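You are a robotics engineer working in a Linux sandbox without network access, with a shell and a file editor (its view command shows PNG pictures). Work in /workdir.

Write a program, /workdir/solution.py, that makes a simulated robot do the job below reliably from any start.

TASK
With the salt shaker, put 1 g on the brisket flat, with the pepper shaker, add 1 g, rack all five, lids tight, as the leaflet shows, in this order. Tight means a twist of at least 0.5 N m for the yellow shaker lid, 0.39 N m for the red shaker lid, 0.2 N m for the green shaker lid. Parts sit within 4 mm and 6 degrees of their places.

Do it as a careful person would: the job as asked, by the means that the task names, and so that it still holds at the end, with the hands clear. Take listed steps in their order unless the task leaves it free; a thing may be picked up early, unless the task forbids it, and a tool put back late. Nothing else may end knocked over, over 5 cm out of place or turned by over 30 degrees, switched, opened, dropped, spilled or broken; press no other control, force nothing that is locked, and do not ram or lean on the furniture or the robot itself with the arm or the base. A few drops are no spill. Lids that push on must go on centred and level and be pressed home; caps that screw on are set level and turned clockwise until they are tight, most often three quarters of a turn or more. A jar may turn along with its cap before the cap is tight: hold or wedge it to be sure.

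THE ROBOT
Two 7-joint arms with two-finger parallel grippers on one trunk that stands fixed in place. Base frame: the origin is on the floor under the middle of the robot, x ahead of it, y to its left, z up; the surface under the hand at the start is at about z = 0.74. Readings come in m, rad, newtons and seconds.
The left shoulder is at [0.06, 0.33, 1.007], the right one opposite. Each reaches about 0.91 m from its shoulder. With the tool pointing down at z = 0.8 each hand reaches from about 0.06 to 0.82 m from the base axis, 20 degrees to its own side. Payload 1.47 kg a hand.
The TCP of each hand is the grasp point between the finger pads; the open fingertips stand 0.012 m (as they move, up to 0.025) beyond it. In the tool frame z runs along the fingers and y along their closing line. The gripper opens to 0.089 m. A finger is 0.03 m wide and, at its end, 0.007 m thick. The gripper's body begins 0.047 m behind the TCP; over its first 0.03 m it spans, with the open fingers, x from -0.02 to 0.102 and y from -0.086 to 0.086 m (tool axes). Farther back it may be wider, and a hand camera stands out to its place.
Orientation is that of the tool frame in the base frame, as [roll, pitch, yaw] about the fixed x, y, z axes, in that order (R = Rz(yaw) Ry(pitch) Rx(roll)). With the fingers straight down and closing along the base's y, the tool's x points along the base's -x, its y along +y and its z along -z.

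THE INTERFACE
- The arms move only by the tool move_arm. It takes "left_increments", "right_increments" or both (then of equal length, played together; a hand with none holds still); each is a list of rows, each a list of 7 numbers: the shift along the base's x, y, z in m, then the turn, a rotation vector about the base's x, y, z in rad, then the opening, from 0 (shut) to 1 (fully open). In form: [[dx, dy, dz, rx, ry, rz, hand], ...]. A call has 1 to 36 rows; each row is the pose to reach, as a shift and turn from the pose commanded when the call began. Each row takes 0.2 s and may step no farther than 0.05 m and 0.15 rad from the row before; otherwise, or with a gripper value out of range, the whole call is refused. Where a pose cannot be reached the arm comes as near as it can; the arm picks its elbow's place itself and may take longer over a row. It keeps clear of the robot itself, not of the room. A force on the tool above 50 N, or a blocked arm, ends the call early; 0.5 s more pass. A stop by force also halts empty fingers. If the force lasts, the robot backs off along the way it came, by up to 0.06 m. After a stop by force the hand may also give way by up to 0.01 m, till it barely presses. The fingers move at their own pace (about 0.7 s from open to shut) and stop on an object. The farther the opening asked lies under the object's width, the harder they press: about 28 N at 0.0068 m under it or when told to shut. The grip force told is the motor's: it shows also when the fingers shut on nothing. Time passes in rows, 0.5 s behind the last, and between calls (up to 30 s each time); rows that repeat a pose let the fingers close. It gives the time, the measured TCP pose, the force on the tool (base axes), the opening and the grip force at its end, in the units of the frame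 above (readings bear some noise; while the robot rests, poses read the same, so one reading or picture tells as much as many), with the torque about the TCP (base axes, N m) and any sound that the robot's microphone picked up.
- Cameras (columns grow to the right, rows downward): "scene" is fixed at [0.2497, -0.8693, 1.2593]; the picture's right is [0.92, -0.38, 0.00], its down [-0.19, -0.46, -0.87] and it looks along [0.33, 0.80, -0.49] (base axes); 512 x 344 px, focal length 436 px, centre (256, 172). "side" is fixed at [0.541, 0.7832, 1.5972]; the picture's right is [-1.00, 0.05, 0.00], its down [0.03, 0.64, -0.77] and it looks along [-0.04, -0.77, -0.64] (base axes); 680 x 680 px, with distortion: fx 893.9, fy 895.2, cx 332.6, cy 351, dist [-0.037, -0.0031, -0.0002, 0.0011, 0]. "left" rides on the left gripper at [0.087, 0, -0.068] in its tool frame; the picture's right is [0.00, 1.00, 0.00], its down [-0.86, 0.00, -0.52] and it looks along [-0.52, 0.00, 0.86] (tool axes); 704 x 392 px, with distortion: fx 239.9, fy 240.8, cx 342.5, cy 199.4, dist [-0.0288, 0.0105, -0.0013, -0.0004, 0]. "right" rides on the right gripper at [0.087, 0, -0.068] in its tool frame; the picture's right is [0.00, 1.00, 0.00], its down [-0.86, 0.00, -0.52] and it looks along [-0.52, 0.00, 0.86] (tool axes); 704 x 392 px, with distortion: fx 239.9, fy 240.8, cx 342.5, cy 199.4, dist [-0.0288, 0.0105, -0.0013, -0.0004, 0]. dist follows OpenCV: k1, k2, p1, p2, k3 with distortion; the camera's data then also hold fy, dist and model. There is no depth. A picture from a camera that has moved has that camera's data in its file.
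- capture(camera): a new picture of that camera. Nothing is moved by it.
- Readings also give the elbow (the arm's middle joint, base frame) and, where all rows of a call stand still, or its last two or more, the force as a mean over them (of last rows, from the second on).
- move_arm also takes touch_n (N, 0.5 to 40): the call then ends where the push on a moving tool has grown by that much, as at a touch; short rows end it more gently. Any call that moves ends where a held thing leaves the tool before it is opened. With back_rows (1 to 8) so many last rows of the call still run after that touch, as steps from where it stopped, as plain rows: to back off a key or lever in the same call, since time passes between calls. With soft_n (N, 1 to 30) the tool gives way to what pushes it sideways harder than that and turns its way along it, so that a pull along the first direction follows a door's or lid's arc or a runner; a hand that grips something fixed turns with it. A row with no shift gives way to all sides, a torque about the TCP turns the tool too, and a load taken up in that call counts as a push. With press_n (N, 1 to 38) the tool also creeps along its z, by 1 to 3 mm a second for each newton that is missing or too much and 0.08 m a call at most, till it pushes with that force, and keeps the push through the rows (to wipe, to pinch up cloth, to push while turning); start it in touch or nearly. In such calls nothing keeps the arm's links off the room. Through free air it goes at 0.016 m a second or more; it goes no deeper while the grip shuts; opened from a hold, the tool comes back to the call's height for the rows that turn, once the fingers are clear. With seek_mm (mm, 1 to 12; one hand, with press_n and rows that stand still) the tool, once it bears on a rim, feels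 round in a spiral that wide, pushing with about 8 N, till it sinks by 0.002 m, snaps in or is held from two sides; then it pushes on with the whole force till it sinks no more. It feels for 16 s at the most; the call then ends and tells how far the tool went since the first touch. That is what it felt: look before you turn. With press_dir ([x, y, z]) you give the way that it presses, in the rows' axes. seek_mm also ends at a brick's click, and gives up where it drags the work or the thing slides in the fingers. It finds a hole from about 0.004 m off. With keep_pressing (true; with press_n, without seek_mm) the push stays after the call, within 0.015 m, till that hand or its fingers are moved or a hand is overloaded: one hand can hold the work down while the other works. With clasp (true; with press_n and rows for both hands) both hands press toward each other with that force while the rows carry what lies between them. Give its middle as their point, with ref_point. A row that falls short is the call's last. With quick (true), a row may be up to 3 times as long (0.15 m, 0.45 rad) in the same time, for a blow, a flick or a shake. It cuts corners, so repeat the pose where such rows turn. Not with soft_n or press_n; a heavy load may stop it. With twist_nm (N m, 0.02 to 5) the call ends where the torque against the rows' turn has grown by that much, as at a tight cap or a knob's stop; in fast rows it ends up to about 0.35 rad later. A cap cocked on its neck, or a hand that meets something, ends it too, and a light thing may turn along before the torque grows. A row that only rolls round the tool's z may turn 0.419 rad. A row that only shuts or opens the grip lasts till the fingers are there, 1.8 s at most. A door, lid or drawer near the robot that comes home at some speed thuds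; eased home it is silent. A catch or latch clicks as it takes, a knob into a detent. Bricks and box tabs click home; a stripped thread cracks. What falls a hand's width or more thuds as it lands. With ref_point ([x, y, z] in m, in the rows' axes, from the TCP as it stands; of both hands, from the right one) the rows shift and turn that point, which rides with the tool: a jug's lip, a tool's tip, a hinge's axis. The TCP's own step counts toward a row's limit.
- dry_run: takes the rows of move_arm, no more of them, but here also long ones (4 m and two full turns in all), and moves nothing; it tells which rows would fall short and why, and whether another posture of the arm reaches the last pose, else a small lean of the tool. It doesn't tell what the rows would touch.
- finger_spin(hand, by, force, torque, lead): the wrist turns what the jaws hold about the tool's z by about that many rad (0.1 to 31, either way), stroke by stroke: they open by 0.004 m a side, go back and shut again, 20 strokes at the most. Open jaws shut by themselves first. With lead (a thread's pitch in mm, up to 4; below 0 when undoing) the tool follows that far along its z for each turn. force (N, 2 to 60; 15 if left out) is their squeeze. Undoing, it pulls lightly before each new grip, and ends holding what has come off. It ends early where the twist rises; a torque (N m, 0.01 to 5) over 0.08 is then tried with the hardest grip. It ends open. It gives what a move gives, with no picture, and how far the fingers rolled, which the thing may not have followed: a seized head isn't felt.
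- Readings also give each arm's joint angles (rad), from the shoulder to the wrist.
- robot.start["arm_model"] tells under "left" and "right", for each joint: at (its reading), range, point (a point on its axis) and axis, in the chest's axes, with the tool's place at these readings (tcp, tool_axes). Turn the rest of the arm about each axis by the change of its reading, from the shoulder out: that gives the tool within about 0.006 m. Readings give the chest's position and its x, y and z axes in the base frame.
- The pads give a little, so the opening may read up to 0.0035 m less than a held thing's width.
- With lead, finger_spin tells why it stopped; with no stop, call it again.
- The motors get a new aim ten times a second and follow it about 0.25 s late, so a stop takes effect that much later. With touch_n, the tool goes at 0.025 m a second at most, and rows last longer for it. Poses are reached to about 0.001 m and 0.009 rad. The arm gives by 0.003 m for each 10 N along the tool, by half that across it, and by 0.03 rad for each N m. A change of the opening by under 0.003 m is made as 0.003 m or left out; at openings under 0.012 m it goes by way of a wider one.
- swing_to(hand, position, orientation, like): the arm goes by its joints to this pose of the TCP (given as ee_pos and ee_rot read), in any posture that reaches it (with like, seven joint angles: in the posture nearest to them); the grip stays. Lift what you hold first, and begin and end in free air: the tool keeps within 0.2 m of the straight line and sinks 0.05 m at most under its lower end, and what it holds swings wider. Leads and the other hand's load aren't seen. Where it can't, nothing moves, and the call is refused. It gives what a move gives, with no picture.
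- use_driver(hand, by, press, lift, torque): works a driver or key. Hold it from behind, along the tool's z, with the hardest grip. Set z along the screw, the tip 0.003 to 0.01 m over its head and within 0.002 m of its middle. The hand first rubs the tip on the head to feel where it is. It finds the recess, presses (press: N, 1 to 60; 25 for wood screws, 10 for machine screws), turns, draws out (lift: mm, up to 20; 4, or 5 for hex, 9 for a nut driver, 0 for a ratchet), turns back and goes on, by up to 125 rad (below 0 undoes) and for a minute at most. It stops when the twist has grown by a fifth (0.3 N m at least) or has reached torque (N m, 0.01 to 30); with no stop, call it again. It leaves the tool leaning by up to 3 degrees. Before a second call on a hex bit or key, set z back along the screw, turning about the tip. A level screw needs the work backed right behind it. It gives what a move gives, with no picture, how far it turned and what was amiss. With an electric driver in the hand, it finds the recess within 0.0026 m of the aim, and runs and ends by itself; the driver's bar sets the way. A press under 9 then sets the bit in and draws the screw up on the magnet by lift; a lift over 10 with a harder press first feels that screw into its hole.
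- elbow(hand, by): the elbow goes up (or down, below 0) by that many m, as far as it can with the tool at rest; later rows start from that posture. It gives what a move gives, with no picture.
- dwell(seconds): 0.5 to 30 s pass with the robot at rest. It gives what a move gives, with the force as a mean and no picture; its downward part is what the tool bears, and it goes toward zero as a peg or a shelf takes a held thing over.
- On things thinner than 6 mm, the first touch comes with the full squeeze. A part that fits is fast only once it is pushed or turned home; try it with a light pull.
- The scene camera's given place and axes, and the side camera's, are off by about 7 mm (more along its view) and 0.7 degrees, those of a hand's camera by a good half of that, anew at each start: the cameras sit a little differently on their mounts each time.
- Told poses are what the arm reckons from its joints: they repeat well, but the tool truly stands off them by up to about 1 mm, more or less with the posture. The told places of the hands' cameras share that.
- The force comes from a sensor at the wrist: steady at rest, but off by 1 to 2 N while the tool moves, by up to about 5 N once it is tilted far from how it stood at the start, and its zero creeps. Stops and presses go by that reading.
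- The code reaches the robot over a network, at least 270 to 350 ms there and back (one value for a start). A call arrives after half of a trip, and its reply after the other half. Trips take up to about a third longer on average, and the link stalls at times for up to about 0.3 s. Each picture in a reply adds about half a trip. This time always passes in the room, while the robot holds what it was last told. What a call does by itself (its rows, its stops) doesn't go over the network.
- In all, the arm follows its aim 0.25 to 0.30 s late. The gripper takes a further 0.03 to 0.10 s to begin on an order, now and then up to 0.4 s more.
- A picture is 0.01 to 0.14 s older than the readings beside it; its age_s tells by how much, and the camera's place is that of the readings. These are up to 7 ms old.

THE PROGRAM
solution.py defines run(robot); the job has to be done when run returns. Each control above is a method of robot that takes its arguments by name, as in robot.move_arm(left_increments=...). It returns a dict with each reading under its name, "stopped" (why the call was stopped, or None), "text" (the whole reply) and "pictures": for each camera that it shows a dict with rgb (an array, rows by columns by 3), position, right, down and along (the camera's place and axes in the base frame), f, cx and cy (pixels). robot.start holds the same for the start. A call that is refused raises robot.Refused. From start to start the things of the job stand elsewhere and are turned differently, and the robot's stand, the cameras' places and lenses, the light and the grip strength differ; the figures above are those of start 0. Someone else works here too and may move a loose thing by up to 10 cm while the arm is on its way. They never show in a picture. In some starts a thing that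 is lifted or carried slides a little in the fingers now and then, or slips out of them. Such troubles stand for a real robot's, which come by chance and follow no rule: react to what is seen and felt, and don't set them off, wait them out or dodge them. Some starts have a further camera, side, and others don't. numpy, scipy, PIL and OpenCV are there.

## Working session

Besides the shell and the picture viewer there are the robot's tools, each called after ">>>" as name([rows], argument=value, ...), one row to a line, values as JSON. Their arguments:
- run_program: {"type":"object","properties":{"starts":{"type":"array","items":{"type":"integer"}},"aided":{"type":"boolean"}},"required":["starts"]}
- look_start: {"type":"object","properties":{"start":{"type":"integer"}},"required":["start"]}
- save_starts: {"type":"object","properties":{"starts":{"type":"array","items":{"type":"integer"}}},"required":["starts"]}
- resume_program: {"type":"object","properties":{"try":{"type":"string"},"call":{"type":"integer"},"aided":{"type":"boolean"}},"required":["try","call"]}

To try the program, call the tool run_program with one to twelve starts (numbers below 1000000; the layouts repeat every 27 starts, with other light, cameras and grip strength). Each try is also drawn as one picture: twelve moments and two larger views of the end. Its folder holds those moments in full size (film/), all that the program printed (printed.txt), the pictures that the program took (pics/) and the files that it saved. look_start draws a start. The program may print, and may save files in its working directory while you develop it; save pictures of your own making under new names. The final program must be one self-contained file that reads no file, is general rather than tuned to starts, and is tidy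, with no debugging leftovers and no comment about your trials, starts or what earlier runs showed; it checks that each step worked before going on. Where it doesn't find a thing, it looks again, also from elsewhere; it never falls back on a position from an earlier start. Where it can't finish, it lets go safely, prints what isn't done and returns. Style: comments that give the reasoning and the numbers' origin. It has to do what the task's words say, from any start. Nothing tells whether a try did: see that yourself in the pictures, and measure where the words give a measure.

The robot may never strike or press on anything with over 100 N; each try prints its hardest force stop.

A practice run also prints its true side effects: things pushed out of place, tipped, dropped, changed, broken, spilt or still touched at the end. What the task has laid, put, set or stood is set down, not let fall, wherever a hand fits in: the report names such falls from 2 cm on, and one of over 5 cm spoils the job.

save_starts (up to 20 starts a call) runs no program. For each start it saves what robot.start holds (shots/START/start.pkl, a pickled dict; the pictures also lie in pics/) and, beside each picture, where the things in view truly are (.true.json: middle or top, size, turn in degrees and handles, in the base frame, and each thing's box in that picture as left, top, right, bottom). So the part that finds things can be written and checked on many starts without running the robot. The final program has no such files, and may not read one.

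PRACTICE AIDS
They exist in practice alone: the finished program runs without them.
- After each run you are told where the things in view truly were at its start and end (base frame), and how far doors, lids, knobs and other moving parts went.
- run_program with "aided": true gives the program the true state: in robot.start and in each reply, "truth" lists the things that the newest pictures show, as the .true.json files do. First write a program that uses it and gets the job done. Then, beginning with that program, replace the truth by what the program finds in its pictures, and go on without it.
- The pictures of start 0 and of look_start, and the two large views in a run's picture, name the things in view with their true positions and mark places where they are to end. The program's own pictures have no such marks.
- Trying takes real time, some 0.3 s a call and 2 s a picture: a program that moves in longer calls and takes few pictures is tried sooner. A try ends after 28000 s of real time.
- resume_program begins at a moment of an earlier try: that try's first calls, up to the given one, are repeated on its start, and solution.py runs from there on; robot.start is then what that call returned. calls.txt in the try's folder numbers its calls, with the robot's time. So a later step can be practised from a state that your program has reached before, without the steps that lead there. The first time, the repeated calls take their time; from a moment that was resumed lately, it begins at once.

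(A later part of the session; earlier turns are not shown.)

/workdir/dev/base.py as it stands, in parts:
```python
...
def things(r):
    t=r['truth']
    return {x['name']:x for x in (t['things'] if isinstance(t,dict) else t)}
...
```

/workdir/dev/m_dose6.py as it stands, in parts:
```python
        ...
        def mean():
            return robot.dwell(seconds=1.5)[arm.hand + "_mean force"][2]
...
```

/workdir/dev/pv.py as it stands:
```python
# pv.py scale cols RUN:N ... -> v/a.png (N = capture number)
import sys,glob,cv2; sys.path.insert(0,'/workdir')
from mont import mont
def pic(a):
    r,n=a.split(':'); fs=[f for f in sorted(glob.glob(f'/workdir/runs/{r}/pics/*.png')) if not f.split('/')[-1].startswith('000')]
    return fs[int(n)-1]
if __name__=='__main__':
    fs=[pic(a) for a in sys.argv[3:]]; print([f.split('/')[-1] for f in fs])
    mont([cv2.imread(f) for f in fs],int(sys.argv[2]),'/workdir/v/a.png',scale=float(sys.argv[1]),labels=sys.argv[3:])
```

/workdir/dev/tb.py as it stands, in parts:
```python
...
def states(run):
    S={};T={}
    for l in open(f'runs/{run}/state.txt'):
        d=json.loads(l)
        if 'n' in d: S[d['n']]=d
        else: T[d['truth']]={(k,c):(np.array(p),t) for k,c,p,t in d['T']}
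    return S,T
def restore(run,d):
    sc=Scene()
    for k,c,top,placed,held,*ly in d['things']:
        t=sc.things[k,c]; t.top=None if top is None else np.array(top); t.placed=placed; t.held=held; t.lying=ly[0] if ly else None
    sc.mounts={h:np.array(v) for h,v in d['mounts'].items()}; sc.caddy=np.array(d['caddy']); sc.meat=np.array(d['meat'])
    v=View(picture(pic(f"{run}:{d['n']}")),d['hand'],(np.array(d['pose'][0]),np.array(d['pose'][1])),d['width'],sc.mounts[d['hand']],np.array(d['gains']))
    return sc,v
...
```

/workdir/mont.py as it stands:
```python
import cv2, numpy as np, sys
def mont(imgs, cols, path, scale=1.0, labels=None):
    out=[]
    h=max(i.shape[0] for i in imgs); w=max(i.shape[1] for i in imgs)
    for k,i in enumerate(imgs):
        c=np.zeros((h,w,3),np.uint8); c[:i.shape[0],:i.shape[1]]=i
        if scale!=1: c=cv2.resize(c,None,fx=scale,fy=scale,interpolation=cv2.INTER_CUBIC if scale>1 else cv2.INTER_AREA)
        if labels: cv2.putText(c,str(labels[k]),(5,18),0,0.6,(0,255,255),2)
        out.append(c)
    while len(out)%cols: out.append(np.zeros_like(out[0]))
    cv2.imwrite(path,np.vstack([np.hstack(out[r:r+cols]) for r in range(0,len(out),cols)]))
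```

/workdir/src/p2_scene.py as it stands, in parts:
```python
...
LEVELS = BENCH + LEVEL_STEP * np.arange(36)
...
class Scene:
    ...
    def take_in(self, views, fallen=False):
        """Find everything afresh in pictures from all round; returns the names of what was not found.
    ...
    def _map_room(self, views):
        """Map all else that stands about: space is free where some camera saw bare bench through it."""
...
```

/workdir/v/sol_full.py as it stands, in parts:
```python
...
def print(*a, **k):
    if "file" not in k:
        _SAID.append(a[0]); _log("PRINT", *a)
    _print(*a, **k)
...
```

>>> run_program(starts=[270,272,273,274,276,277,279,280,282,285,289,294])

```text
start 270: the program ran to its end; ended at 1292 s after 550 calls; force stops 0; side effects: none; picture: runs/034_start270/film.png
truly, at the start (base frame, m): salt shaker middle [0.45, -0.261, 0.787], turned 135.0 degrees; brisket flat middle [0.555, -0.491, 0.761]; pepper shaker middle [0.537, -0.258, 0.787], turned 74.0 degrees; spice caddy middle [0.681, -0.221, 0.757], turned -99.0 degrees; garlic shaker middle [0.472, -0.127, 0.79], turned -164.0 degrees; paprika shaker middle [0.669, -0.034, 0.79], turned 176.0 degrees; thyme shaker middle [0.631, 0.137, 0.79], turned 157.0 degrees; white shaker lid middle [0.462, -0.021, 0.748], turned -75.0 degrees; black shaker lid middle [0.554, 0.075, 0.748], turned -86.0 degrees; yellow shaker lid middle [0.772, 0.111, 0.748], turned -88.0 degrees; red shaker lid middle [0.698, 0.058, 0.748], turned -106.0 degrees; green shaker lid middle [0.743, -0.02, 0.748], turned -89.0 degrees; small sheet pan middle [0.563, -0.491, 0.749], turned -99.0 degrees; leaflet middle [0.896, -0.25, 0.873], turned -90.0 degrees; zucchini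 slice middle [0.599, 0.63, 0.76], turned 7.0 degrees; skewer pan middle [0.613, 0.48, 0.752], turned -90.0 degrees
truly, at the end (base frame, m): salt shaker middle [0.458, -0.246, 0.788], turned 148.0 degrees; brisket flat middle [0.555, -0.491, 0.761]; pepper shaker middle [0.537, -0.258, 0.787], turned 74.0 degrees; spice caddy middle [0.681, -0.221, 0.757], turned -99.0 degrees; garlic shaker middle [0.472, -0.127, 0.79], turned -164.0 degrees; paprika shaker middle [0.669, -0.034, 0.79], turned 176.0 degrees; thyme shaker middle [0.631, 0.137, 0.79], turned 157.0 degrees; white shaker lid middle [0.462, -0.021, 0.748], turned -75.0 degrees; black shaker lid middle [0.554, 0.075, 0.748], turned -86.0 degrees; yellow shaker lid middle [0.772, 0.111, 0.748], turned -88.0 degrees; red shaker lid middle [0.698, 0.058, 0.748], turned -106.0 degrees; green shaker lid middle [0.743, -0.02, 0.748], turned -89.0 degrees; small sheet pan middle [0.563, -0.491, 0.749], turned -99.0 degrees; zucchini slice middle [0.599, 0.63, 0.76], turned 7.0 degrees; skewer pan middle [0.613, 0.48, 0.752], turned -90.0 degrees; white prep board middle [0.635, 0.705, 0.744], turned -90.0 degrees
salt tipped 30 on the bench

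start 272: the program ran to its end; ended at 1338 s after 568 calls; force stops 0; side effects: none; picture: runs/034_start272/film.png
truly, at the start (base frame, m): salt shaker middle [0.496, -0.147, 0.787], turned 70.0 degrees; brisket flat middle [0.543, -0.41, 0.761]; pepper shaker middle [0.438, -0.011, 0.787], turned -125.0 degrees; spice caddy middle [0.699, -0.162, 0.757], turned -87.0 degrees; garlic shaker middle [0.541, -0.063, 0.79], turned -93.0 degrees; paprika shaker middle [0.859, 0.158, 0.79], turned 127.0 degrees; thyme shaker middle [0.407, 0.09, 0.79], turned 131.0 degrees; white shaker lid middle [0.548, 0.017, 0.748], turned -80.0 degrees; black shaker lid middle [0.576, 0.119, 0.748], turned -92.0 degrees; yellow shaker lid middle [0.768, 0.097, 0.748], turned -93.0 degrees; red shaker lid middle [0.698, 0.106, 0.748], turned -93.0 degrees; green shaker lid middle [0.681, 0.011, 0.748], turned -90.0 degrees; skewer crown middle [0.615, 0.33, 0.757], turned -90.0 degrees; steel skewer middle [0.715, 0.256, 0.818], turned -90.0 degrees; small sheet pan middle [0.55, -0.409, 0.749], turned -89.0 degrees; steel skewer middle [0.715, 0.318, 0.818], turned -90.0 degrees
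truly, at the end (base frame, m): salt shaker middle [0.505, -0.145, 0.787], turned 69.0 degrees; brisket flat middle [0.547, -0.403, 0.768]; pepper shaker middle [0.438, -0.011, 0.787], turned -125.0 degrees; spice caddy middle [0.699, -0.162, 0.757], turned -87.0 degrees; garlic shaker middle [0.541, -0.063, 0.79], turned -93.0 degrees; paprika shaker middle [0.859, 0.158, 0.79], turned 127.0 degrees; thyme shaker middle [0.407, 0.09, 0.79], turned 131.0 degrees; white shaker lid middle [0.548, 0.017, 0.748], turned -80.0 degrees; black shaker lid middle [0.576, 0.119, 0.748], turned -92.0 degrees; yellow shaker lid middle [0.768, 0.097, 0.748], turned -93.0 degrees; red shaker lid middle [0.698, 0.106, 0.748], turned -93.0 degrees; green shaker lid middle [0.681, 0.011, 0.748], turned -90.0 degrees; small sheet pan middle [0.55, -0.409, 0.749], turned -89.0 degrees; zucchini slice middle [0.598, 0.68, 0.76], turned 7.0 degrees; skewer pan middle [0.613, 0.53, 0.752], turned -90.0 degrees; leaflet middle [0.896, -0.2, 0.873], turned -90.0 degrees
salt tipped 30 on the meat

start 273: the program ran to its end; ended at 1383 s after 597 calls; force stops 0; side effects: none; picture: runs/034_start273/film.png
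truly, at the start (base frame, m): salt shaker middle [0.449, 0.012, 0.787], turned 1.0 degrees; brisket flat middle [0.62, -0.307, 0.761]; pepper shaker middle [0.428, -0.185, 0.787], turned -95.0 degrees; spice caddy middle [0.655, -0.045, 0.757], turned -74.0 degrees; garlic shaker middle [0.607, 0.332, 0.79], turned 116.0 degrees; paprika shaker middle [0.38, 0.081, 0.79], turned -81.0 degrees; thyme shaker middle [0.815, 0.251, 0.79], turned 119.0 degrees; white shaker lid middle [0.476, 0.207, 0.748], turned -67.0 degrees; black shaker lid middle [0.561, 0.135, 0.748], turned -96.0 degrees; yellow shaker lid middle [0.732, 0.211, 0.748], turned -104.0 degrees; red shaker lid middle [0.637, 0.167, 0.748], turned -99.0 degrees; green shaker lid middle [0.762, 0.134, 0.748], turned -93.0 degrees; small sheet pan middle [0.628, -0.306, 0.749], turned -91.0 degrees; skewer crown middle [0.615, 0.43, 0.757], turned -90.0 degrees; steel skewer middle [0.715, 0.356, 0.818], turned -90.0 degrees
truly, at the end (base frame, m): salt shaker middle [0.477, -0.022, 0.787], turned 22.0 degrees; brisket flat middle [0.622, -0.305, 0.766]; pepper shaker middle [0.428, -0.185, 0.787], turned -95.0 degrees; spice caddy middle [0.655, -0.045, 0.757], turned -74.0 degrees; garlic shaker middle [0.607, 0.332, 0.79], turned 116.0 degrees; paprika shaker middle [0.38, 0.081, 0.79], turned -81.0 degrees; thyme shaker middle [0.815, 0.251, 0.79], turned 119.0 degrees; white shaker lid middle [0.476, 0.207, 0.748], turned -67.0 degrees; black shaker lid middle [0.561, 0.135, 0.748], turned -96.0 degrees; yellow shaker lid middle [0.732, 0.211, 0.748], turned -104.0 degrees; red shaker lid middle [0.637, 0.167, 0.748], turned -99.0 degrees; green shaker lid middle [0.762, 0.134, 0.748],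 turned -93.0 degrees; small sheet pan middle [0.628, -0.306, 0.749], turned -91.0 degrees; skewer crown middle [0.615, 0.43, 0.757], turned -90.0 degrees; skewer pan middle [0.613, 0.63, 0.752], turned -90.0 degrees; zucchini slice middle [0.598, 0.78, 0.76], turned 7.0 degrees
salt tipped 29 on the meat

start 274: the program ran to its end; ended at 1329 s after 586 calls; force stops 0; side effects: none; picture: runs/034_start274/film.png
truly, at the start (base frame, m): salt shaker middle [0.53, -0.112, 0.787], turned 166.0 degrees; brisket flat middle [0.606, -0.377, 0.761]; pepper shaker middle [0.417, -0.281, 0.787], turned 172.0 degrees; spice caddy middle [0.693, -0.08, 0.757], turned -95.0 degrees; garlic shaker middle [0.444, 0.12, 0.79], turned -32.0 degrees; paprika shaker middle [0.83, 0.187, 0.79], turned 24.0 degrees; thyme shaker middle [0.518, 0.243, 0.79], turned -160.0 degrees; white shaker lid middle [0.536, 0.006, 0.748], turned -104.0 degrees; black shaker lid middle [0.539, 0.089, 0.748], turned -93.0 degrees; yellow shaker lid middle [0.743, 0.151, 0.748], turned -100.0 degrees; red shaker lid middle [0.667, 0.148, 0.748], turned -79.0 degrees; green shaker lid middle [0.759, 0.079, 0.748], turned -89.0 degrees; zucchini slice middle [0.598, 0.73, 0.76], turned 7.0 degrees; skewer pan middle [0.613, 0.58, 0.752], turned -90.0 degrees; white prep board middle [0.635, 0.805, 0.744], turned -90.0 degrees; small sheet pan middle [0.613, -0.375, 0.749], turned -91.0 degrees
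truly, at the end (base frame, m): salt shaker middle [0.546, -0.115, 0.787], turned 161.0 degrees; brisket flat middle [0.61, -0.371, 0.769]; pepper shaker middle [0.417, -0.281, 0.787], turned 172.0 degrees; spice caddy middle [0.693, -0.08, 0.757], turned -95.0 degrees; garlic shaker middle [0.444, 0.12, 0.79], turned -32.0 degrees; paprika shaker middle [0.83, 0.187, 0.79], turned 24.0 degrees; thyme shaker middle [0.518, 0.243, 0.79], turned -160.0 degrees; white shaker lid middle [0.536, 0.006, 0.748], turned -104.0 degrees; black shaker lid middle [0.539, 0.089, 0.748], turned -93.0 degrees; yellow shaker lid middle [0.743, 0.151, 0.748], turned -100.0 degrees; red shaker lid middle [0.667, 0.148, 0.748], turned -79.0 degrees; green shaker lid middle [0.759, 0.079, 0.748], turned -89.0 degrees; small sheet pan middle [0.613, -0.376, 0.749], turned -91.0 degrees; leaflet middle [0.896, -0.15, 0.873], turned -90.0 degrees; skewer pan middle [0.613, 0.58, 0.752], turned -90.0 degrees; zucchini slice middle [0.598, 0.73, 0.76], turned 7.0 degrees
salt tipped 30 on the meat

start 276: the program ran to its end; ended at 1324 s after 550 calls; force stops 0; side effects: none; picture: runs/034_start276/film.png
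truly, at the start (base frame, m): salt shaker middle [0.443, 0.097, 0.787], turned 11.0 degrees; brisket flat middle [0.61, -0.404, 0.761]; pepper shaker middle [0.413, -0.215, 0.787], turned -124.0 degrees; spice caddy middle [0.689, -0.152, 0.757], turned -94.0 degrees; garlic shaker middle [0.499, -0.045, 0.79], turned 8.0 degrees; paprika shaker middle [0.63, 0.237, 0.79], turned -16.0 degrees; thyme shaker middle [0.519, -0.19, 0.79], turned 160.0 degrees; white shaker lid middle [0.492, 0.034, 0.748], turned -76.0 degrees; black shaker lid middle [0.579, 0.089, 0.748], turned -106.0 degrees; yellow shaker lid middle [0.755, 0.106, 0.748], turned -91.0 degrees; red shaker lid middle [0.673, 0.154, 0.748], turned -72.0 degrees; green shaker lid middle [0.686, 0.028, 0.748], turned -74.0 degrees; skewer crown middle [0.615, 0.33, 0.757], turned -90.0 degrees; steel skewer middle [0.715, 0.256, 0.818], turned -90.0 degrees; steel skewer middle [0.715, 0.318, 0.818], turned -90.0 degrees; steel skewer middle [0.715, 0.38, 0.818], turned -90.0 degrees
truly, at the end (base frame, m): salt shaker middle [0.45, 0.101, 0.787], turned -45.0 degrees; brisket flat middle [0.612, -0.401, 0.768]; pepper shaker middle [0.413, -0.215, 0.787], turned -124.0 degrees; spice caddy middle [0.689, -0.152, 0.757], turned -94.0 degrees; garlic shaker middle [0.499, -0.045, 0.79], turned 8.0 degrees; paprika shaker middle [0.63, 0.237, 0.79], turned -16.0 degrees; thyme shaker middle [0.519, -0.19, 0.79], turned 160.0 degrees; white shaker lid middle [0.492, 0.034, 0.748], turned -76.0 degrees; black shaker lid middle [0.579, 0.089, 0.748], turned -106.0 degrees; yellow shaker lid middle [0.755, 0.106, 0.748], turned -91.0 degrees; red shaker lid middle [0.673, 0.154, 0.748], turned -72.0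 degrees; green shaker lid middle [0.686, 0.028, 0.748], turned -74.0 degrees; skewer crown middle [0.615, 0.33, 0.757], turned -90.0 degrees; steel skewer middle [0.715, 0.256, 0.818], turned -90.0 degrees; steel skewer middle [0.715, 0.318, 0.818], turned -90.0 degrees; zucchini slice middle [0.598, 0.68, 0.76], turned 7.0 degrees
salt tipped 30 on the meat

start 277: the program ran to its end; ended at 1388 s after 604 calls; force stops 0; side effects: none; picture: runs/034_start277/film.png
truly, at the start (base frame, m): salt shaker middle [0.455, -0.312, 0.787], turned 156.0 degrees; brisket flat middle [0.631, -0.501, 0.761]; pepper shaker middle [0.375, -0.176, 0.787], turned -2.0 degrees; spice caddy middle [0.677, -0.228, 0.757], turned -91.0 degrees; garlic shaker middle [0.747, 0.137, 0.79], turned -106.0 degrees; paprika shaker middle [0.47, -0.085, 0.79], turned 107.0 degrees; thyme shaker middle [0.548, -0.098, 0.79], turned -53.0 degrees; white shaker lid middle [0.486, 0.007, 0.748], turned -79.0 degrees; black shaker lid middle [0.567, 0.012, 0.748], turned -105.0 degrees; yellow shaker lid middle [0.773, 0.061, 0.748], turned -75.0 degrees; red shaker lid middle [0.701, 0.028, 0.748], turned -97.0 degrees; green shaker lid middle [0.77, -0.022, 0.748], turned -90.0 degrees; small sheet pan middle [0.639, -0.5, 0.749], turned -88.0 degrees; skewer crown middle [0.616, 0.28, 0.757], turned -90.0 degrees; steel skewer middle [0.715, 0.206, 0.818], turned -90.0 degrees; steel skewer middle [0.715, 0.268, 0.818], turned -90.0 degrees
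truly, at the end (base frame, m): salt shaker middle [0.45, -0.312, 0.787], turned 168.0 degrees; brisket flat middle [0.634, -0.498, 0.768]; pepper shaker middle [0.375, -0.176, 0.787], turned -2.0 degrees; spice caddy middle [0.677, -0.228, 0.757], turned -91.0 degrees; garlic shaker middle [0.747, 0.137, 0.79], turned -106.0 degrees; paprika shaker middle [0.47, -0.085, 0.79], turned 107.0 degrees; thyme shaker middle [0.548, -0.098, 0.79], turned -53.0 degrees; white shaker lid middle [0.486, 0.007, 0.748], turned -79.0 degrees; black shaker lid middle [0.567, 0.012, 0.748], turned -105.0 degrees; yellow shaker lid middle [0.773, 0.061, 0.748], turned -75.0 degrees; red shaker lid middle [0.701, 0.028, 0.748], turned -97.0 degrees; green shaker lid middle [0.77, -0.022, 0.748], turned -90.0 degrees; small sheet pan middle [0.639, -0.5, 0.749], turned -88.0 degrees; skewer pan middle [0.613, 0.48, 0.752], turned -90.0 degrees; white prep board middle [0.635, 0.705, 0.744], turned -90.0 degrees
salt tipped 30 on the meat

start 279: the program ran to its end; ended at 1517 s after 629 calls; force stops 0; side effects: none; picture: runs/034_start279/film.png
truly, at the start (base frame, m): salt shaker middle [0.502, -0.04, 0.787], turned 37.0 degrees; brisket flat middle [0.615, -0.344, 0.761]; pepper shaker middle [0.465, -0.162, 0.787], turned 49.0 degrees; spice caddy middle [0.693, -0.052, 0.757], turned -94.0 degrees; garlic shaker middle [0.454, 0.052, 0.79], turned -116.0 degrees; paprika shaker middle [0.672, 0.171, 0.79], turned -125.0 degrees; thyme shaker middle [0.787, 0.297, 0.79], turned -18.0 degrees; white shaker lid middle [0.575, 0.113, 0.748], turned -100.0 degrees; black shaker lid middle [0.517, 0.198, 0.748], turned -77.0 degrees; yellow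 shaker lid middle [0.745, 0.21, 0.748], turned -90.0 degrees; red shaker lid middle [0.662, 0.239, 0.748], turned -79.0 degrees; green shaker lid middle [0.836, 0.144, 0.748], turned -84.0 degrees; small sheet pan middle [0.623, -0.343, 0.749], turned -93.0 degrees; skewer crown middle [0.615, 0.43, 0.757], turned -90.0 degrees; steel skewer middle [0.715, 0.356, 0.818], turned -90.0 degrees
truly, at the end (base frame, m): salt shaker middle [0.529, -0.048, 0.787], turned 47.0 degrees; brisket flat middle [0.616, -0.345, 0.767]; pepper shaker middle [0.465, -0.162, 0.787], turned 49.0 degrees; spice caddy middle [0.693, -0.052, 0.757], turned -94.0 degrees; garlic shaker middle [0.454, 0.052, 0.79], turned -116.0 degrees; paprika shaker middle [0.672, 0.171, 0.79], turned -125.0 degrees; thyme shaker middle [0.787, 0.297, 0.79], turned -18.0 degrees; white shaker lid middle [0.575, 0.113, 0.748], turned -100.0 degrees; black shaker lid middle [0.517, 0.198, 0.748], turned -77.0 degrees; yellow shaker lid middle [0.745, 0.21, 0.748], turned -90.0 degrees; red shaker lid middle [0.662, 0.239, 0.748], turned -79.0 degrees; green shaker lid middle [0.836, 0.144, 0.748], turned -84.0 degrees; small sheet pan middle [0.623, -0.343, 0.749], turned -93.0 degrees; leaflet middle [0.894, -0.126, 0.873], turned -91.0 degrees; skewer crown middle [0.615, 0.43, 0.757], turned -90.0 degrees; skewer pan middle [0.613, 0.63, 0.752], turned -90.0 degrees
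salt tipped 29 on the meat

start 280: the program ran to its end; ended at 1328 s after 550 calls; force stops 0; side effects: none; picture: runs/034_start280/film.png
truly, at the start (base frame, m): salt shaker middle [0.403, -0.052, 0.787], turned 45.0 degrees; brisket flat middle [0.553, -0.413, 0.761]; pepper shaker middle [0.549, -0.208, 0.787], turned 2.0 degrees; spice caddy middle [0.687, -0.153, 0.757], turned -96.0 degrees; garlic shaker middle [0.416, -0.161, 0.79], turned 92.0 degrees; paprika shaker middle [0.693, 0.182, 0.79], turned -92.0 degrees; thyme shaker middle [0.483, 0.147, 0.79], turned -136.0 degrees; white shaker lid middle [0.496, -0.018, 0.748], turned -108.0 degrees; black shaker lid middle [0.574, 0.122, 0.748], turned -75.0 degrees; yellow shaker lid middle [0.69, 0.026, 0.748], turned -102.0 degrees; red shaker lid middle [0.694, 0.115, 0.748], turned -75.0 degrees; green shaker lid middle [0.773, 0.05, 0.748], turned -88.0 degrees; skewer crown middle [0.615, 0.33, 0.757], turned -90.0 degrees; steel skewer middle [0.715, 0.256, 0.818], turned -90.0 degrees; steel skewer middle [0.715, 0.318, 0.818], turned -90.0 degrees; small sheet pan middle [0.56, -0.41, 0.749], turned -80.0 degrees
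truly, at the end (base frame, m): salt shaker middle [0.418, -0.058, 0.787], turned 38.0 degrees; brisket flat middle [0.553, -0.413, 0.761]; pepper shaker middle [0.549, -0.208, 0.787], turned 2.0 degrees; spice caddy middle [0.687, -0.153, 0.757], turned -96.0 degrees; garlic shaker middle [0.416, -0.161, 0.79], turned 92.0 degrees; paprika shaker middle [0.693, 0.182, 0.79], turned -92.0 degrees; thyme shaker middle [0.483, 0.147, 0.79], turned -136.0 degrees; white shaker lid middle [0.496, -0.018, 0.748], turned -108.0 degrees; black shaker lid middle [0.574, 0.122, 0.748], turned -75.0 degrees; yellow shaker lid middle [0.69, 0.026, 0.748], turned -102.0 degrees; red shaker lid middle [0.694, 0.115, 0.748], turned -75.0 degrees; green shaker lid middle [0.773, 0.05, 0.748], turned -88.0 degrees; zucchini slice middle [0.598, 0.68, 0.76], turned 7.0 degrees; skewer pan middle [0.613, 0.53, 0.752], turned -90.0 degrees; small sheet pan middle [0.56, -0.41, 0.749], turned -80.0 degrees
salt tipped 30 on the bench

start 282: the program ran to its end; ended at 1334 s after 550 calls; force stops 0; side effects: none; picture: runs/034_start282/film.png
truly, at the start (base frame, m): salt shaker middle [0.499, -0.201, 0.787], turned -72.0 degrees; brisket flat middle [0.627, -0.362, 0.761]; pepper shaker middle [0.413, 0.007, 0.787], turned -80.0 degrees; spice caddy middle [0.682, -0.057, 0.757], turned -95.0 degrees; garlic shaker middle [0.376, -0.217, 0.79], turned 135.0 degrees; paprika shaker middle [0.815, 0.271, 0.79], turned 70.0 degrees; thyme shaker middle [0.591, 0.329, 0.79], turned -7.0 degrees; white shaker lid middle [0.548, 0.086, 0.748], turned -101.0 degrees; black shaker lid middle [0.562, 0.186, 0.748], turned -92.0 degrees; yellow shaker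 lid middle [0.65, 0.132, 0.748], turned -86.0 degrees; red shaker lid middle [0.716, 0.216, 0.748], turned -97.0 degrees; green shaker lid middle [0.827, 0.161, 0.748], turned -97.0 degrees; small sheet pan middle [0.634, -0.36, 0.749], turned -89.0 degrees; skewer crown middle [0.615, 0.43, 0.757], turned -90.0 degrees; steel skewer middle [0.715, 0.356, 0.818], turned -90.0 degrees
truly, at the end (base frame, m): salt shaker middle [0.501, -0.212, 0.787], turned -75.0 degrees; brisket flat middle [0.63, -0.368, 0.767]; pepper shaker middle [0.413, 0.007, 0.787], turned -80.0 degrees; spice caddy middle [0.682, -0.057, 0.757], turned -95.0 degrees; garlic shaker middle [0.376, -0.217, 0.79], turned 135.0 degrees; paprika shaker middle [0.815, 0.271, 0.79], turned 70.0 degrees; thyme shaker middle [0.591, 0.329, 0.79], turned -7.0 degrees; white shaker lid middle [0.548, 0.086, 0.748], turned -101.0 degrees; black shaker lid middle [0.562, 0.186, 0.748], turned -92.0 degrees; yellow shaker lid middle [0.65, 0.132, 0.748], turned -86.0 degrees; red shaker lid middle [0.716, 0.216, 0.748], turned -97.0 degrees; green shaker lid middle [0.827, 0.161, 0.748], turned -97.0 degrees; small sheet pan middle [0.634, -0.36, 0.749], turned -89.0 degrees; skewer crown middle [0.615, 0.43, 0.757], turned -90.0 degrees; skewer pan middle [0.613, 0.63, 0.752], turned -90.0 degrees; leaflet middle [0.896, -0.1, 0.873], turned -90.0 degrees
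salt tipped 30 on the meat

start 285: the program ran to its end; ended at 1274 s after 550 calls; force stops 0; side effects: none; picture: runs/034_start285/film.png
truly, at the start (base frame, m): salt shaker middle [0.547, -0.069, 0.787], turned -73.0 degrees; brisket flat middle [0.539, -0.317, 0.761]; pepper shaker middle [0.516, -0.153, 0.787], turned -90.0 degrees; spice caddy middle [0.67, -0.052, 0.757], turned -90.0 degrees; garlic shaker middle [0.435, 0.031, 0.79], turned 33.0 degrees; paprika shaker middle [0.638, 0.121, 0.79], turned -69.0 degrees; thyme shaker middle [0.847, 0.238, 0.79], turned -87.0 degrees; white shaker lid middle [0.53, 0.125, 0.748], turned -90.0 degrees; black shaker lid middle [0.574, 0.197, 0.748], turned -90.0 degrees; yellow shaker lid middle [0.742, 0.216, 0.748], turned -98.0 degrees; red shaker lid middle [0.652, 0.229, 0.748], turned -113.0 degrees; green shaker lid middle [0.759, 0.141, 0.748], turned -105.0 degrees; small sheet pan middle [0.546, -0.315, 0.749], turned -89.0 degrees; skewer crown middle [0.615, 0.43, 0.757], turned -90.0 degrees; steel skewer middle [0.715, 0.356, 0.818], turned -90.0 degrees
truly, at the end (base frame, m): salt shaker middle [0.551, -0.076, 0.788], turned -58.0 degrees; brisket flat middle [0.541, -0.309, 0.767]; pepper shaker middle [0.516, -0.153, 0.787], turned -90.0 degrees; spice caddy middle [0.67, -0.052, 0.757], turned -90.0 degrees; garlic shaker middle [0.435, 0.031, 0.79], turned 33.0 degrees; paprika shaker middle [0.638, 0.121, 0.79], turned -69.0 degrees; thyme shaker middle [0.847, 0.238, 0.79], turned -87.0 degrees; white shaker lid middle [0.53, 0.125, 0.748], turned -90.0 degrees; black shaker lid middle [0.574, 0.197, 0.748], turned -90.0 degrees; yellow shaker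 lid middle [0.742, 0.216, 0.748], turned -98.0 degrees; red shaker lid middle [0.652, 0.229, 0.748], turned -113.0 degrees; green shaker lid middle [0.759, 0.141, 0.748], turned -105.0 degrees; small sheet pan middle [0.546, -0.315, 0.749], turned -89.0 degrees; leaflet middle [0.871, -0.12, 0.873], turned -93.0 degrees; skewer crown middle [0.615, 0.43, 0.757], turned -90.0 degrees; skewer pan middle [0.613, 0.63, 0.752], turned -90.0 degrees
salt tipped 30 on the meat

start 289: the program ran to its end; ended at 1018 s after 484 calls; force stops 0; side effects: none; picture: runs/034_start289/film.png
truly, at the start (base frame, m): salt shaker middle [0.404, -0.257, 0.787], turned 177.0 degrees; brisket flat middle [0.625, -0.422, 0.761]; pepper shaker middle [0.605, 0.032, 0.787], turned -122.0 degrees; spice caddy middle [0.677, -0.163, 0.757], turned -93.0 degrees; garlic shaker middle [0.461, -0.126, 0.79], turned 27.0 degrees; paprika shaker middle [0.434, 0.034, 0.79], turned 0.0 degrees; thyme shaker middle [0.774, 0.099, 0.79], turned 154.0 degrees; white shaker lid middle [0.519, -0.011, 0.748], turned -100.0 degrees; black shaker lid middle [0.564, 0.108, 0.748], turned -88.0 degrees; yellow shaker lid middle [0.735, 0.189, 0.748], turned -81.0 degrees; red shaker lid middle [0.65, 0.156, 0.748], turned -90.0 degrees; green shaker lid middle [0.716, 0.005, 0.748], turned -96.0 degrees; skewer crown middle [0.615, 0.33, 0.757], turned -90.0 degrees; steel skewer middle [0.715, 0.256, 0.818], turned -90.0 degrees; steel skewer middle [0.715, 0.318, 0.818], turned -90.0 degrees; steel skewer middle [0.715, 0.38, 0.818], turned -90.0 degrees
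truly, at the end (base frame, m): salt shaker middle [0.521, -0.2, 0.787], turned 70.0 degrees; brisket flat middle [0.625, -0.422, 0.761]; pepper shaker middle [0.605, 0.032, 0.787], turned -122.0 degrees; spice caddy middle [0.677, -0.163, 0.757], turned -93.0 degrees; garlic shaker middle [0.458, -0.124, 0.79], turned 28.0 degrees; paprika shaker middle [0.434, 0.034, 0.79], turned 0.0 degrees; thyme shaker middle [0.774, 0.099, 0.79], turned 154.0 degrees; white shaker lid middle [0.519, -0.011, 0.748], turned -100.0 degrees; black shaker lid middle [0.564, 0.108, 0.748], turned -88.0 degrees; yellow shaker lid middle [0.735, 0.189, 0.748], turned -81.0 degrees; red shaker lid middle [0.65, 0.156, 0.748], turned -90.0 degrees; green shaker lid middle [0.716, 0.005, 0.748], turned -96.0 degrees; leaflet middle [0.896, -0.2, 0.873], turned -90.0 degrees; small sheet pan middle [0.633, -0.42, 0.749], turned -83.0 degrees; skewer pan middle [0.613, 0.53, 0.752], turned -90.0 degrees
Trouble: the salt shaker is not where it was
Trouble: no hand gets at the salt shaker
Trouble: no hand gets at the salt shaker
Trouble: no hand gets at the salt shaker
Trouble: no hand gets at the salt shaker
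ABORTED

start 294: the program ran to its end; ended at 1205 s after 507 calls; force stops 0; side effects: none; picture: runs/034_start294/film.png
truly, at the start (base frame, m): salt shaker middle [0.524, -0.262, 0.787], turned 35.0 degrees; brisket flat middle [0.557, -0.488, 0.761]; pepper shaker middle [0.42, -0.209, 0.787], turned -177.0 degrees; spice caddy middle [0.691, -0.225, 0.757], turned -86.0 degrees; garlic shaker middle [0.604, 0.161, 0.79], turned -13.0 degrees; paprika shaker middle [0.616, -0.057, 0.79], turned -103.0 degrees; thyme shaker middle [0.702, 0.151, 0.79], turned -177.0 degrees; white shaker lid middle [0.516, -0.055, 0.748], turned -81.0 degrees; black shaker lid middle [0.595, 0.06, 0.748], turned -95.0 degrees; yellow shaker lid middle [0.784, 0.124, 0.748], turned -72.0 degrees; red shaker lid middle [0.682, 0.012, 0.748], turned -103.0 degrees; green shaker lid middle [0.805, 0.001, 0.748], turned -83.0 degrees; small sheet pan middle [0.564, -0.485, 0.749], turned -81.0 degrees; zucchini slice middle [0.598, 0.63, 0.76], turned 7.0 degrees; skewer pan middle [0.613, 0.48, 0.752], turned -90.0 degrees; white prep board middle [0.635, 0.705, 0.744], turned -90.0 degrees
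truly, at the end (base frame, m): salt shaker middle [0.523, -0.253, 0.788], turned 23.0 degrees; brisket flat middle [0.559, -0.485, 0.766]; pepper shaker middle [0.42, -0.209, 0.787], turned -177.0 degrees; spice caddy middle [0.691, -0.225, 0.757], turned -86.0 degrees; garlic shaker middle [0.604, 0.161, 0.79], turned -13.0 degrees; paprika shaker middle [0.616, -0.057, 0.79], turned -103.0 degrees; thyme shaker middle [0.702, 0.151, 0.79], turned -177.0 degrees; white shaker lid middle [0.516, -0.055, 0.748], turned -81.0 degrees; black shaker lid middle [0.595, 0.06, 0.748], turned -95.0 degrees; yellow shaker lid middle [0.784, 0.124, 0.748], turned -72.0 degrees; red shaker lid middle [0.682, 0.012, 0.748], turned -103.0 degrees; green shaker lid middle [0.805, 0.001, 0.748], turned -83.0 degrees; small sheet pan middle [0.564, -0.485, 0.749], turned -81.0 degrees; leaflet middle [0.89, -0.265, 0.873], turned -90.0 degrees; zucchini slice middle [0.598, 0.63, 0.76], turned 7.0 degrees; skewer pan middle [0.613, 0.48, 0.752], turned -90.0 degrees
salt tipped 25 on the meat
```

```bash
cd /workdir; python3 - <<'EOF'
import glob,re,json,numpy as np
from scipy.stats import trim_mean
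R=[]
for run in ('034','030'):
  for f in sorted(glob.glob(f'runs/{run}_*/log.txt')):
    t=open(f).read()
    if 'DOSE colour black' in t: continue
    W=[np.array(json.loads(m)) for m in re.findall(r'DOSE weights (\[.*?\])',t)]
    n=sum(int(x) for x in re.findall(r'DOSE shaken (\d+)',t))
    if len(W)<2: print(f,len(W),n,[round(np.mean(w),3) for w in W]); continue
    a,b=W[0],W[-1]
    m=lambda w: trim_mean(w,0.1)
    se=np.sqrt(np.var(a)/len(a)+np.var(b)/len(b))
    print(f,n,len(a),len(b),'%.3f %.3f sd %.3f %.3f  g/tip %.3f +- %.3f'%(m(a),m(b),a.std(),b.std(),(m(a)-m(b))/9.81e-3/n,se/9.81e-3/n), re.findall(r'wall (\d+)',t)[-1])
    R.append((run,n,m(a),m(b),se,len(a),len(b)))
for runs in (('034',),('030',),('034','030')):
    r=[x for x in R if x[0] in runs]
    g=np.array([(x[2]-x[3])/9.81e-3/x[1] for x in r]); s=np.array([x[4]/9.81e-3/x[1] for x in r])
    print(runs,'%.3f +- %.3f'%(np.average(g,weights=s**-2),np.sum(s**-2)**-.5), 'emp', g.std()/len(g)**.5, 'before',np.mean([x[2] for x in r]),'after',np.mean([x[3] for x in r]))
EOF
grep -E '^(>|!|PRINT|  take_in|< (side_hold|transfer)|END|DOSE sh)' runs/034_start289/log.txt | sed -e "s/ mounts.*//; s/ shaker'/.s'/g; s/ lid'/.l'/g" | cut -c1-420 | uniq -c | awk 'NR>1' | sed -n '20,50p' | cut -c1-430
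```

```text
runs/034_start270/log.txt 30 26 34 1.805 1.692 sd 0.531 0.095  g/tip 0.383 +- 0.358 2391
runs/034_start272/log.txt 30 26 34 1.853 1.761 sd 0.138 0.124  g/tip 0.313 +- 0.117 3576
runs/034_start273/log.txt 29 26 34 1.846 1.739 sd 0.179 0.575  g/tip 0.379 +- 0.368 4189
runs/034_start274/log.txt 30 26 34 1.810 1.714 sd 0.133 0.174  g/tip 0.325 +- 0.135 3843
runs/034_start276/log.txt 30 26 34 1.849 1.739 sd 0.137 0.146  g/tip 0.374 +- 0.125 3592
runs/034_start277/log.txt 30 26 34 1.816 1.730 sd 0.101 0.124  g/tip 0.292 +- 0.099 3406
runs/034_start279/log.txt 29 26 34 1.841 1.735 sd 0.076 0.067  g/tip 0.375 +- 0.066 3814
runs/034_start280/log.txt 30 26 34 1.824 1.679 sd 0.097 0.126  g/tip 0.493 +- 0.098 2574
runs/034_start282/log.txt 30 26 34 1.832 1.717 sd 0.052 0.077  g/tip 0.392 +- 0.057 3342
runs/034_start285/log.txt 30 26 34 1.835 1.734 sd 0.088 0.089  g/tip 0.346 +- 0.078 3450
runs/034_start289/log.txt 1 0 [np.float64(1.852)]
runs/034_start294/log.txt 25 26 30 1.826 1.736 sd 0.112 0.064  g/tip 0.369 +- 0.102 4313
runs/030_start243/log.txt 18 20 28 1.846 1.786 sd 0.152 0.095  g/tip 0.340 +- 0.218 2211
runs/030_start248/log.txt 18 20 28 1.821 1.778 sd 0.063 0.042  g/tip 0.242 +- 0.092 2297
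runs/030_start252/log.txt 18 20 28 1.805 1.792 sd 0.091 0.079  g/tip 0.076 +- 0.143 2246
runs/030_start261/log.txt 18 20 28 1.772 1.768 sd 0.161 0.106  g/tip 0.028 +- 0.234 2205
runs/030_start262/log.txt 18 20 28 1.840 1.765 sd 0.067 0.064  g/tip 0.425 +- 0.109 2140
runs/030_start264/log.txt 18 20 28 1.844 1.801 sd 0.053 0.068  g/tip 0.244 +- 0.099 2244
('034',) 0.372 +- 0.029 emp 0.015154254362714384 before 1.8307851239669424 after 1.7249458874458874
('030',) 0.256 +- 0.050 emp 0.05645900697233542 before 1.8214583333333334 after 1.7815972222222223
('034', '030') 0.344 +- 0.025 emp 0.027626463120900148 before 1.827493315508021 after 1.7449404761904763
      1 > reach_for salt shaker _ t550
      1 < side_hold Hold(right lean 65 az -61 ret 0.0 cost 1.57) cpu 0.4
      1 ! reach_for: the salt shaker is not where it was
      1 PRINT Trouble: the salt shaker is not where it was
      1 > clear_hands t553
      1 > survey t553
      1   take_in missing ['salt.s'] cpu 8.2 {'thyme.s': '[775.0,101.0,840.0]', 'paprika.s': '[433.0,35.0,840.0]', 'garlic.s': '[457.0,-123.0,840.0]', 'pepper.s': '[604.0,33.0,835.0]', 'salt.s': '[402.0,-245.0,835.0]', 'green.l': '[715.0,6.0,757.0]', 'red.l': '[649.0,158.0,757.0]', 'yellow.l': '[735.0,190.0,757.0]', 'black.l': '[563.0,110.0,757.0]', 'white.l': '[518.0,-10.0,757.0]'} lying {} caddy [ 0.67636758 -0.1628658  -1
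      1   take_in missing [] cpu 16.7 {'thyme.s': '[774.0,100.0,840.0]', 'paprika.s': '[433.0,35.0,840.0]', 'garlic.s': '[457.0,-124.0,840.0]', 'pepper.s': '[604.0,33.0,835.0]', 'salt.s': '[550.0,-128.0,766.0]', 'green.l': '[715.0,6.0,757.0]', 'red.l': '[649.0,157.0,757.0]', 'yellow.l': '[735.0,190.0,757.0]', 'black.l': '[563.0,110.0,757.0]', 'white.l': '[518.0,-10.0,757.0]'} lying {'salt.s': 56} caddy [ 0.67641932 -0.162823
      1 > stand_up salt shaker t703
      1 > make_room salt shaker _ t703
      1 > take_lying Hold(left lean 45 az 236 ret 0.0 cost 3.05) t703
      1 > set_down left _ t742
      1 > tip_tin salt shaker _ t756
      1 < side_hold None cpu 0.6
      1 < side_hold None cpu 0.4
      1 < side_hold None cpu 0.5
      5 < side_hold None cpu 0.4
      2 < side_hold None cpu 0.5
     11 < side_hold None cpu 0.4
      2 < side_hold None cpu 0.5
      2 < side_hold None cpu 0.3
      1 < side_hold None cpu 0.4
      2 < side_hold None cpu 0.3
      1 < side_hold None cpu 0.4
      1 < side_hold None cpu 0.3
      1 < side_hold None cpu 0.4
      1 > shift salt shaker _ t756
      1 > take salt shaker _ t756
      1 > reach_for salt shaker _ t756
      1 ! reach_for: no hand gets at the salt shaker
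      1 PRINT Trouble: no hand gets at the salt shaker
```

```bash
cd /workdir; n=$(grep -n "not where it was" runs/034_start289/log.txt | head -1 | cut -d: -f1); sed -n "$((n-52)),$((n))p" runs/034_start289/log.txt | cut -c1-190; grep -c "see_load" runs/034_start289/log.txt; grep -n "DOSE" runs/034_start289/log.txt | cut -c1-60;  grep -E "^> tip_tin" runs/034_start289/log.txt | tr '\n' ' '
```

```text
  look  gr.r re.r ye.r bl.r wh.r | load wh.s dgrasp[3.8,-0.4,-1.7] cpu 0.3
< take right cpu 1.5
  206 move r n3 t451.9 p[406.3,-292.9,964.7] F[-0.6,-0.5,-1.9] M[0.03,-0.01,0.1] w49.1    
  207 move r n28 t458.4 p[400.8,-353.5,919.6] F[-0.7,-0.7,-1.9] M[0.03,0.0,0.13] w49.1    
  208 move r n4 t460.1 p[425.0,-343.9,919.8] F[-0.8,-0.4,-2.0] M[0.0,0.01,0.13] w49.1    
  209 move r n28 t466.6 p[382.9,-304.7,958.3] F[-0.6,-0.5,-1.8] M[0.04,-0.02,0.09] w49.1    
  210 move r n4 t468.4 p[406.1,-292.3,964.7] F[-0.6,-0.6,-1.7] M[0.07,0.0,0.1] w49.1    
  211 capture right #28
  see_load True off [3.6,-0.3,-1.7] err None
  212 move r n28 t475.7 p[400.5,-353.6,919.6] F[-0.8,-0.8,-2.0] M[0.03,0.0,0.13] w49.1    
  213 move r n4 t477.4 p[425.3,-343.1,920.1] F[-0.8,-0.6,-1.7] M[0.05,0.01,0.14] w49.1    
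  214 move r n28 t483.9 p[382.3,-305.5,957.7] F[-0.8,-0.5,-2.2] M[-0.01,-0.03,0.11] w49.1    
  215 move r n4 t485.6 p[406.3,-292.3,964.9] F[-0.7,-0.6,-1.7] M[0.05,-0.02,0.1] w49.1    
  216 capture right #29
  see_load True off [3.6,-0.2,-1.7] err None
  217 move r n28 t492.7 p[400.2,-353.5,919.5] F[-0.9,-0.7,-1.6] M[0.07,0.01,0.16] w49.1    
  218 move r n4 t494.4 p[425.0,-343.6,919.6] F[-0.8,-0.6,-1.5] M[0.06,0.02,0.14] w49.1    
  219 move r n28 t501.0 p[383.0,-304.4,958.5] F[-0.3,-0.2,-1.7] M[0.03,-0.01,0.06] w49.1    
  220 move r n4 t502.7 p[406.5,-292.1,965.1] F[-0.7,-0.5,-1.6] M[0.06,-0.01,0.11] w49.1    
  221 capture right #30
  see_load True off [3.6,-0.2,-1.8] err None
  222 move r n28 t510.1 p[399.6,-353.4,920.1] F[-0.7,-0.6,-1.4] M[0.08,0.03,0.13] w49.1    
  223 move r n4 t511.8 p[424.3,-343.5,919.9] F[-0.7,-0.7,-1.8] M[0.03,0.02,0.13] w49.1    
  224 move r n28 t518.3 p[383.1,-304.2,958.8] F[-0.6,-0.5,-1.7] M[0.06,-0.02,0.09] w48.8    
  225 move r n4 t520.0 p[406.6,-291.9,965.0] F[-0.7,-0.6,-1.9] M[0.02,-0.03,0.1] w48.8    
  226 capture right #31
  see_load True off [-0.3,0.1,0.6] err None
  227 move r n28 t527.2 p[400.8,-353.0,920.2] F[-0.8,-0.4,-1.6] M[0.07,0.02,0.12] w48.8    
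  228 move r n4 t528.9 p[425.2,-343.0,920.1] F[-0.6,-0.5,-1.7] M[0.05,0.02,0.1] w48.8    
  229 move r n28 t535.5 p[382.8,-304.5,958.8] F[-0.5,-0.5,-1.8] M[0.03,-0.02,0.08] w48.8    
  230 move r n4 t537.2 p[406.4,-292.0,965.7] F[-0.6,-0.5,-2.1] M[0.01,-0.02,0.08] w48.8    
  231 capture right #32
  see_load True off [-0.4,0.2,0.5] err None
> set_down right _ t537
< placing (Hold(right lean 65 az -61 ret 0.0 cost 1.53),_) cpu 0.4
  233 move r n3 t540.1 p[398.9,-238.7,964.2] F[-0.2,-0.5,-2.1] M[0.0,-0.01,0.04] w48.8    
  234 capture right #33
  see_load True off [0.0,0.3,1.4] err None
  look  gr.r re.r ye.r bl.r wh.r | load wh.s dgrasp[0.4,0.1,0.9] cpu 0.2
  235 move r n4 t542.5 p[399.4,-240.3,852.4] F[-0.6,-0.6,-1.9] M[0.02,-0.01,0.09] w48.8    
  236 move r n18 t546.0 p[399.3,-238.5,799.4] F[-0.4,-0.4,-0.3] M[-0.01,-0.02,0.06] w48.8 {'touch_n': 3} stopped in row 13 (right hand): the force on the tool changed by as much as was asked
  237 move r n1 t547.3 p[399.3,-238.4,798.3] F[-0.5,-0.6,-0.1] M[0.02,-0.02,0.08] w64.4    
  238 move r n7 t549.7 p[399.3,-239.5,965.8] F[-0.4,-0.5,-0.4] M[-0.03,-0.03,0.07] w64.4    
> tip_tin salt shaker _ t550
< side_hold Hold(right lean 65 az -61 ret 0.0 cost 1.57) cpu 0.5
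> take salt shaker _ t550
> reach_for salt shaker _ t550
< side_hold Hold(right lean 65 az -61 ret 0.0 cost 1.57) cpu 0.4
  239 swin r n0 t551.8 p[399.3,-239.5,965.5] F[-0.5,-0.5,-0.2] M[0.0,-0.02,0.07] w64.4    q[0.86,-0.14,0.02,2.48,-1.0,1.51,2.41]
  240 move r n2 t553.1 p[399.6,-240.4,964.6] F[-0.3,-0.3,-0.3] M[-0.02,-0.02,0.05] w88.7    
  241 capture right #34
  look  gr.r re.r ye.r bl.r wh.r  cpu 0.3
! reach_for: the salt shaker is not where it was
14
157:DOSE weights [1.74, 1.83, 1.81, 1.88, 1.77, 1.84, 1.85, 
> tip_tin salt shaker _ t315 > tip_tin salt shaker _ t430 > tip_tin salt shaker _ t550 > tip_tin salt shaker _ t756 > tip_tin salt shaker _ t831 > tip_tin salt shaker _ t920 > tip_tin salt shaker _ t1017 
```

```bash
cd /workdir; grep -E "touch_n': 3|touch_n': 4" runs/034_start289/log.txt | cut -c1-110; python3 dev/pv.py 0.8 2 034_start289:30 034_start289:32 034_start289:33 034_start289:34; ls runs/034_start289/film
```

```text
  44 move r n13 t96.0 p[401.1,-252.3,792.8] F[-0.4,0.1,0.0] M[-0.02,-0.02,0.05] w63.9 {'touch_n': 4}   
  155 move r n13 t325.5 p[401.9,-249.8,793.3] F[-0.6,-0.4,0.0] M[0.02,-0.02,0.1] w63.9 {'touch_n': 4}   
  190 move r n18 t426.8 p[402.5,-247.8,796.4] F[-0.6,-0.5,0.3] M[-0.03,-0.03,0.09] w49.1 {'touch_n': 3} stoppe
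  201 move r n13 t444.6 p[399.2,-239.4,792.7] F[-0.6,-0.4,-0.1] M[-0.01,-0.03,0.09] w64.4 {'touch_n': 4}   
  236 move r n18 t546.0 p[399.3,-238.5,799.4] F[-0.4,-0.4,-0.3] M[-0.01,-0.02,0.06] w48.8 {'touch_n': 3} stopp
  341 move l n15 t737.4 p[535.4,-148.1,773.7] F[0.4,-0.8,0.3] M[0.13,0.08,-0.09] w70.0 {'touch_n': 4}   
  349 move l n17 t752.2 p[513.9,-203.8,812.2] F[0.1,-0.9,0.3] M[0.0,-0.03,-0.02] w48.5 {'touch_n': 3} stopped 
['262_right.png', '273_right.png', '276_right.png', '284_right.png']
00_0s.png
01_35s.png
02_88s.png
03_115s.png
04_165s.png
05_232s.png
06_327s.png
07_467s.png
08_644s.png
09_772s.png
10_902s.png
11_1018s.png
```

View /workdir/v/a.png

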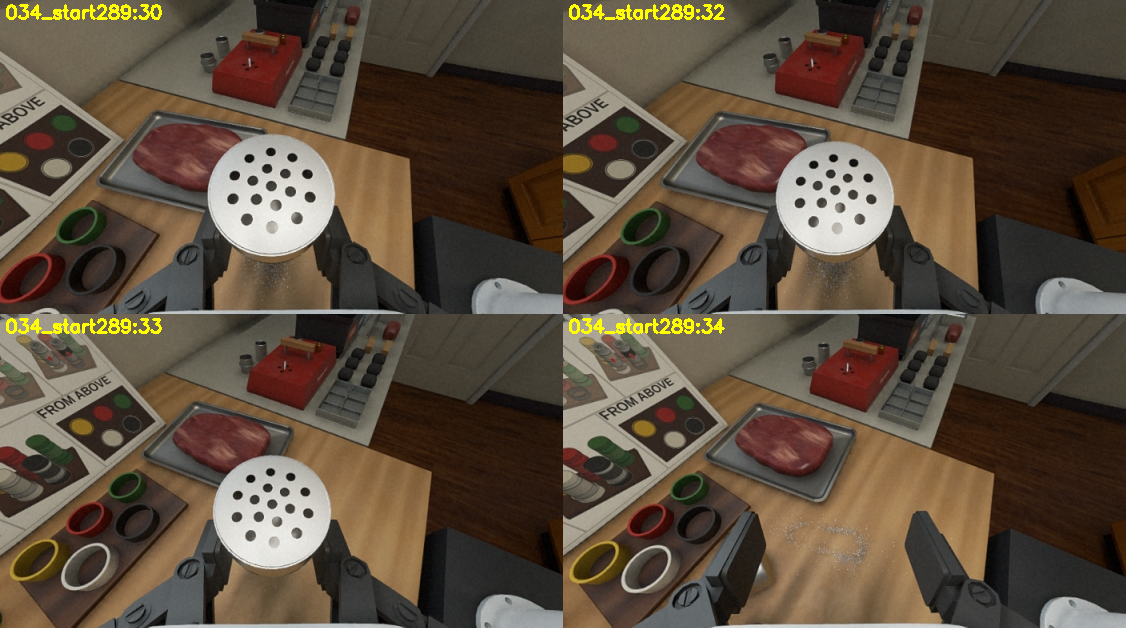

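```bash
cd /workdir; sed -n 1,30p dev/t_mc.py; cat > dev/t_289.py <<'EOF'
exec(open('/workdir/dev/tb.py').read())
from pv import pic
run='034_start289'; S,T=states(run)
ns=list(range(35,59))
sc=restore(run,S[ns[0]])[0]; views=[restore(run,S[n])[1] for n in ns]
sc._map_room(views[:12])
print(sc.take_in(views,fallen=True), sc.meat)
pickle.dump((sc.room,sc.meat,sc.caddy,{k:(t.top,t.lying) for k,t in sc.things.items()}),open('v/sc289.pkl','wb'))
h=((sc.room<0)*LEVELS).max(-1); im=np.uint8(np.clip((h-0.73)/0.2,0,1)*255)[::-1,::-1]
cv2.imwrite('v/a.png',cv2.resize(im,None,fx=3,fy=3,interpolation=cv2.INTER_NEAREST))
EOF
python3 dev/t_289.py
```

```text
import sys
A=sys.argv[1:]; sys.argv=['x']
exec(open('/workdir/dev/mock.py').read().split("if __name__")[0])
import collections
C=collections.Counter()
for k in map(int,A):
    job,m=mock_run(k,run=False); sc=job.scene; analytic(sc,k); pl=job.planner; rng=np.random.default_rng(k); out=[]
    for c in COLOURS:
        t=sc.things['shaker',c]; home=t.top.copy()
        for rep in range(2):
            for _ in range(200):
                az=rng.uniform(-np.pi,np.pi); mid=at_height(home,BENCH+t.radius)+rng.uniform(0.05,0.09)*heading(az)+rng.normal(0,0.02,3)*LEVEL
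                az+=rng.normal(0,0.4); top=mid+t.height/2*heading(az)
                if sc.clearance(cylinder_points(top,t.radius,t.height,heading(az)),(t,))>0.0 and mid[0]>0.33: break
            else: continue
            t.top,t.lying=top,az; t0=time.time()
            H=lambda: pl.lying_holds(t,t.top,t.lying,RIGHTING_HOLDS)
            if H(): r='direct'
            elif pl.turning(t): r='turn'
            else:
                moved=[]; job.shift=lambda o,s: moved.append(o)
                job.make_room(t,lambda: H() or pl.turning(t))
                r='room' if moved else 'NONE' if not pl.lying_holds(t,t.top,t.lying,TURNING_HOLDS) else 'NOPLACE'
            C[r]+=1
            if r[0]=='N': out.append(f"{r}:{c[:2]}{mid[:2].round(2)}az{az/DEG:.0f}gap{sc.clearance(cylinder_points(top,t.radius,t.height,heading(az)),(t,))*1e3:.0f}cad{sc.beside_caddy(cylinder_points(top,t.radius,t.height,heading(az))).min()*1e3:.0f} cpu{time.time()-t0:.0f}")
            t.top,t.lying=home,None
    print(k,*out,flush=True)
print(C)
[] [ 0.6261 -0.4215  0.78  ]
```

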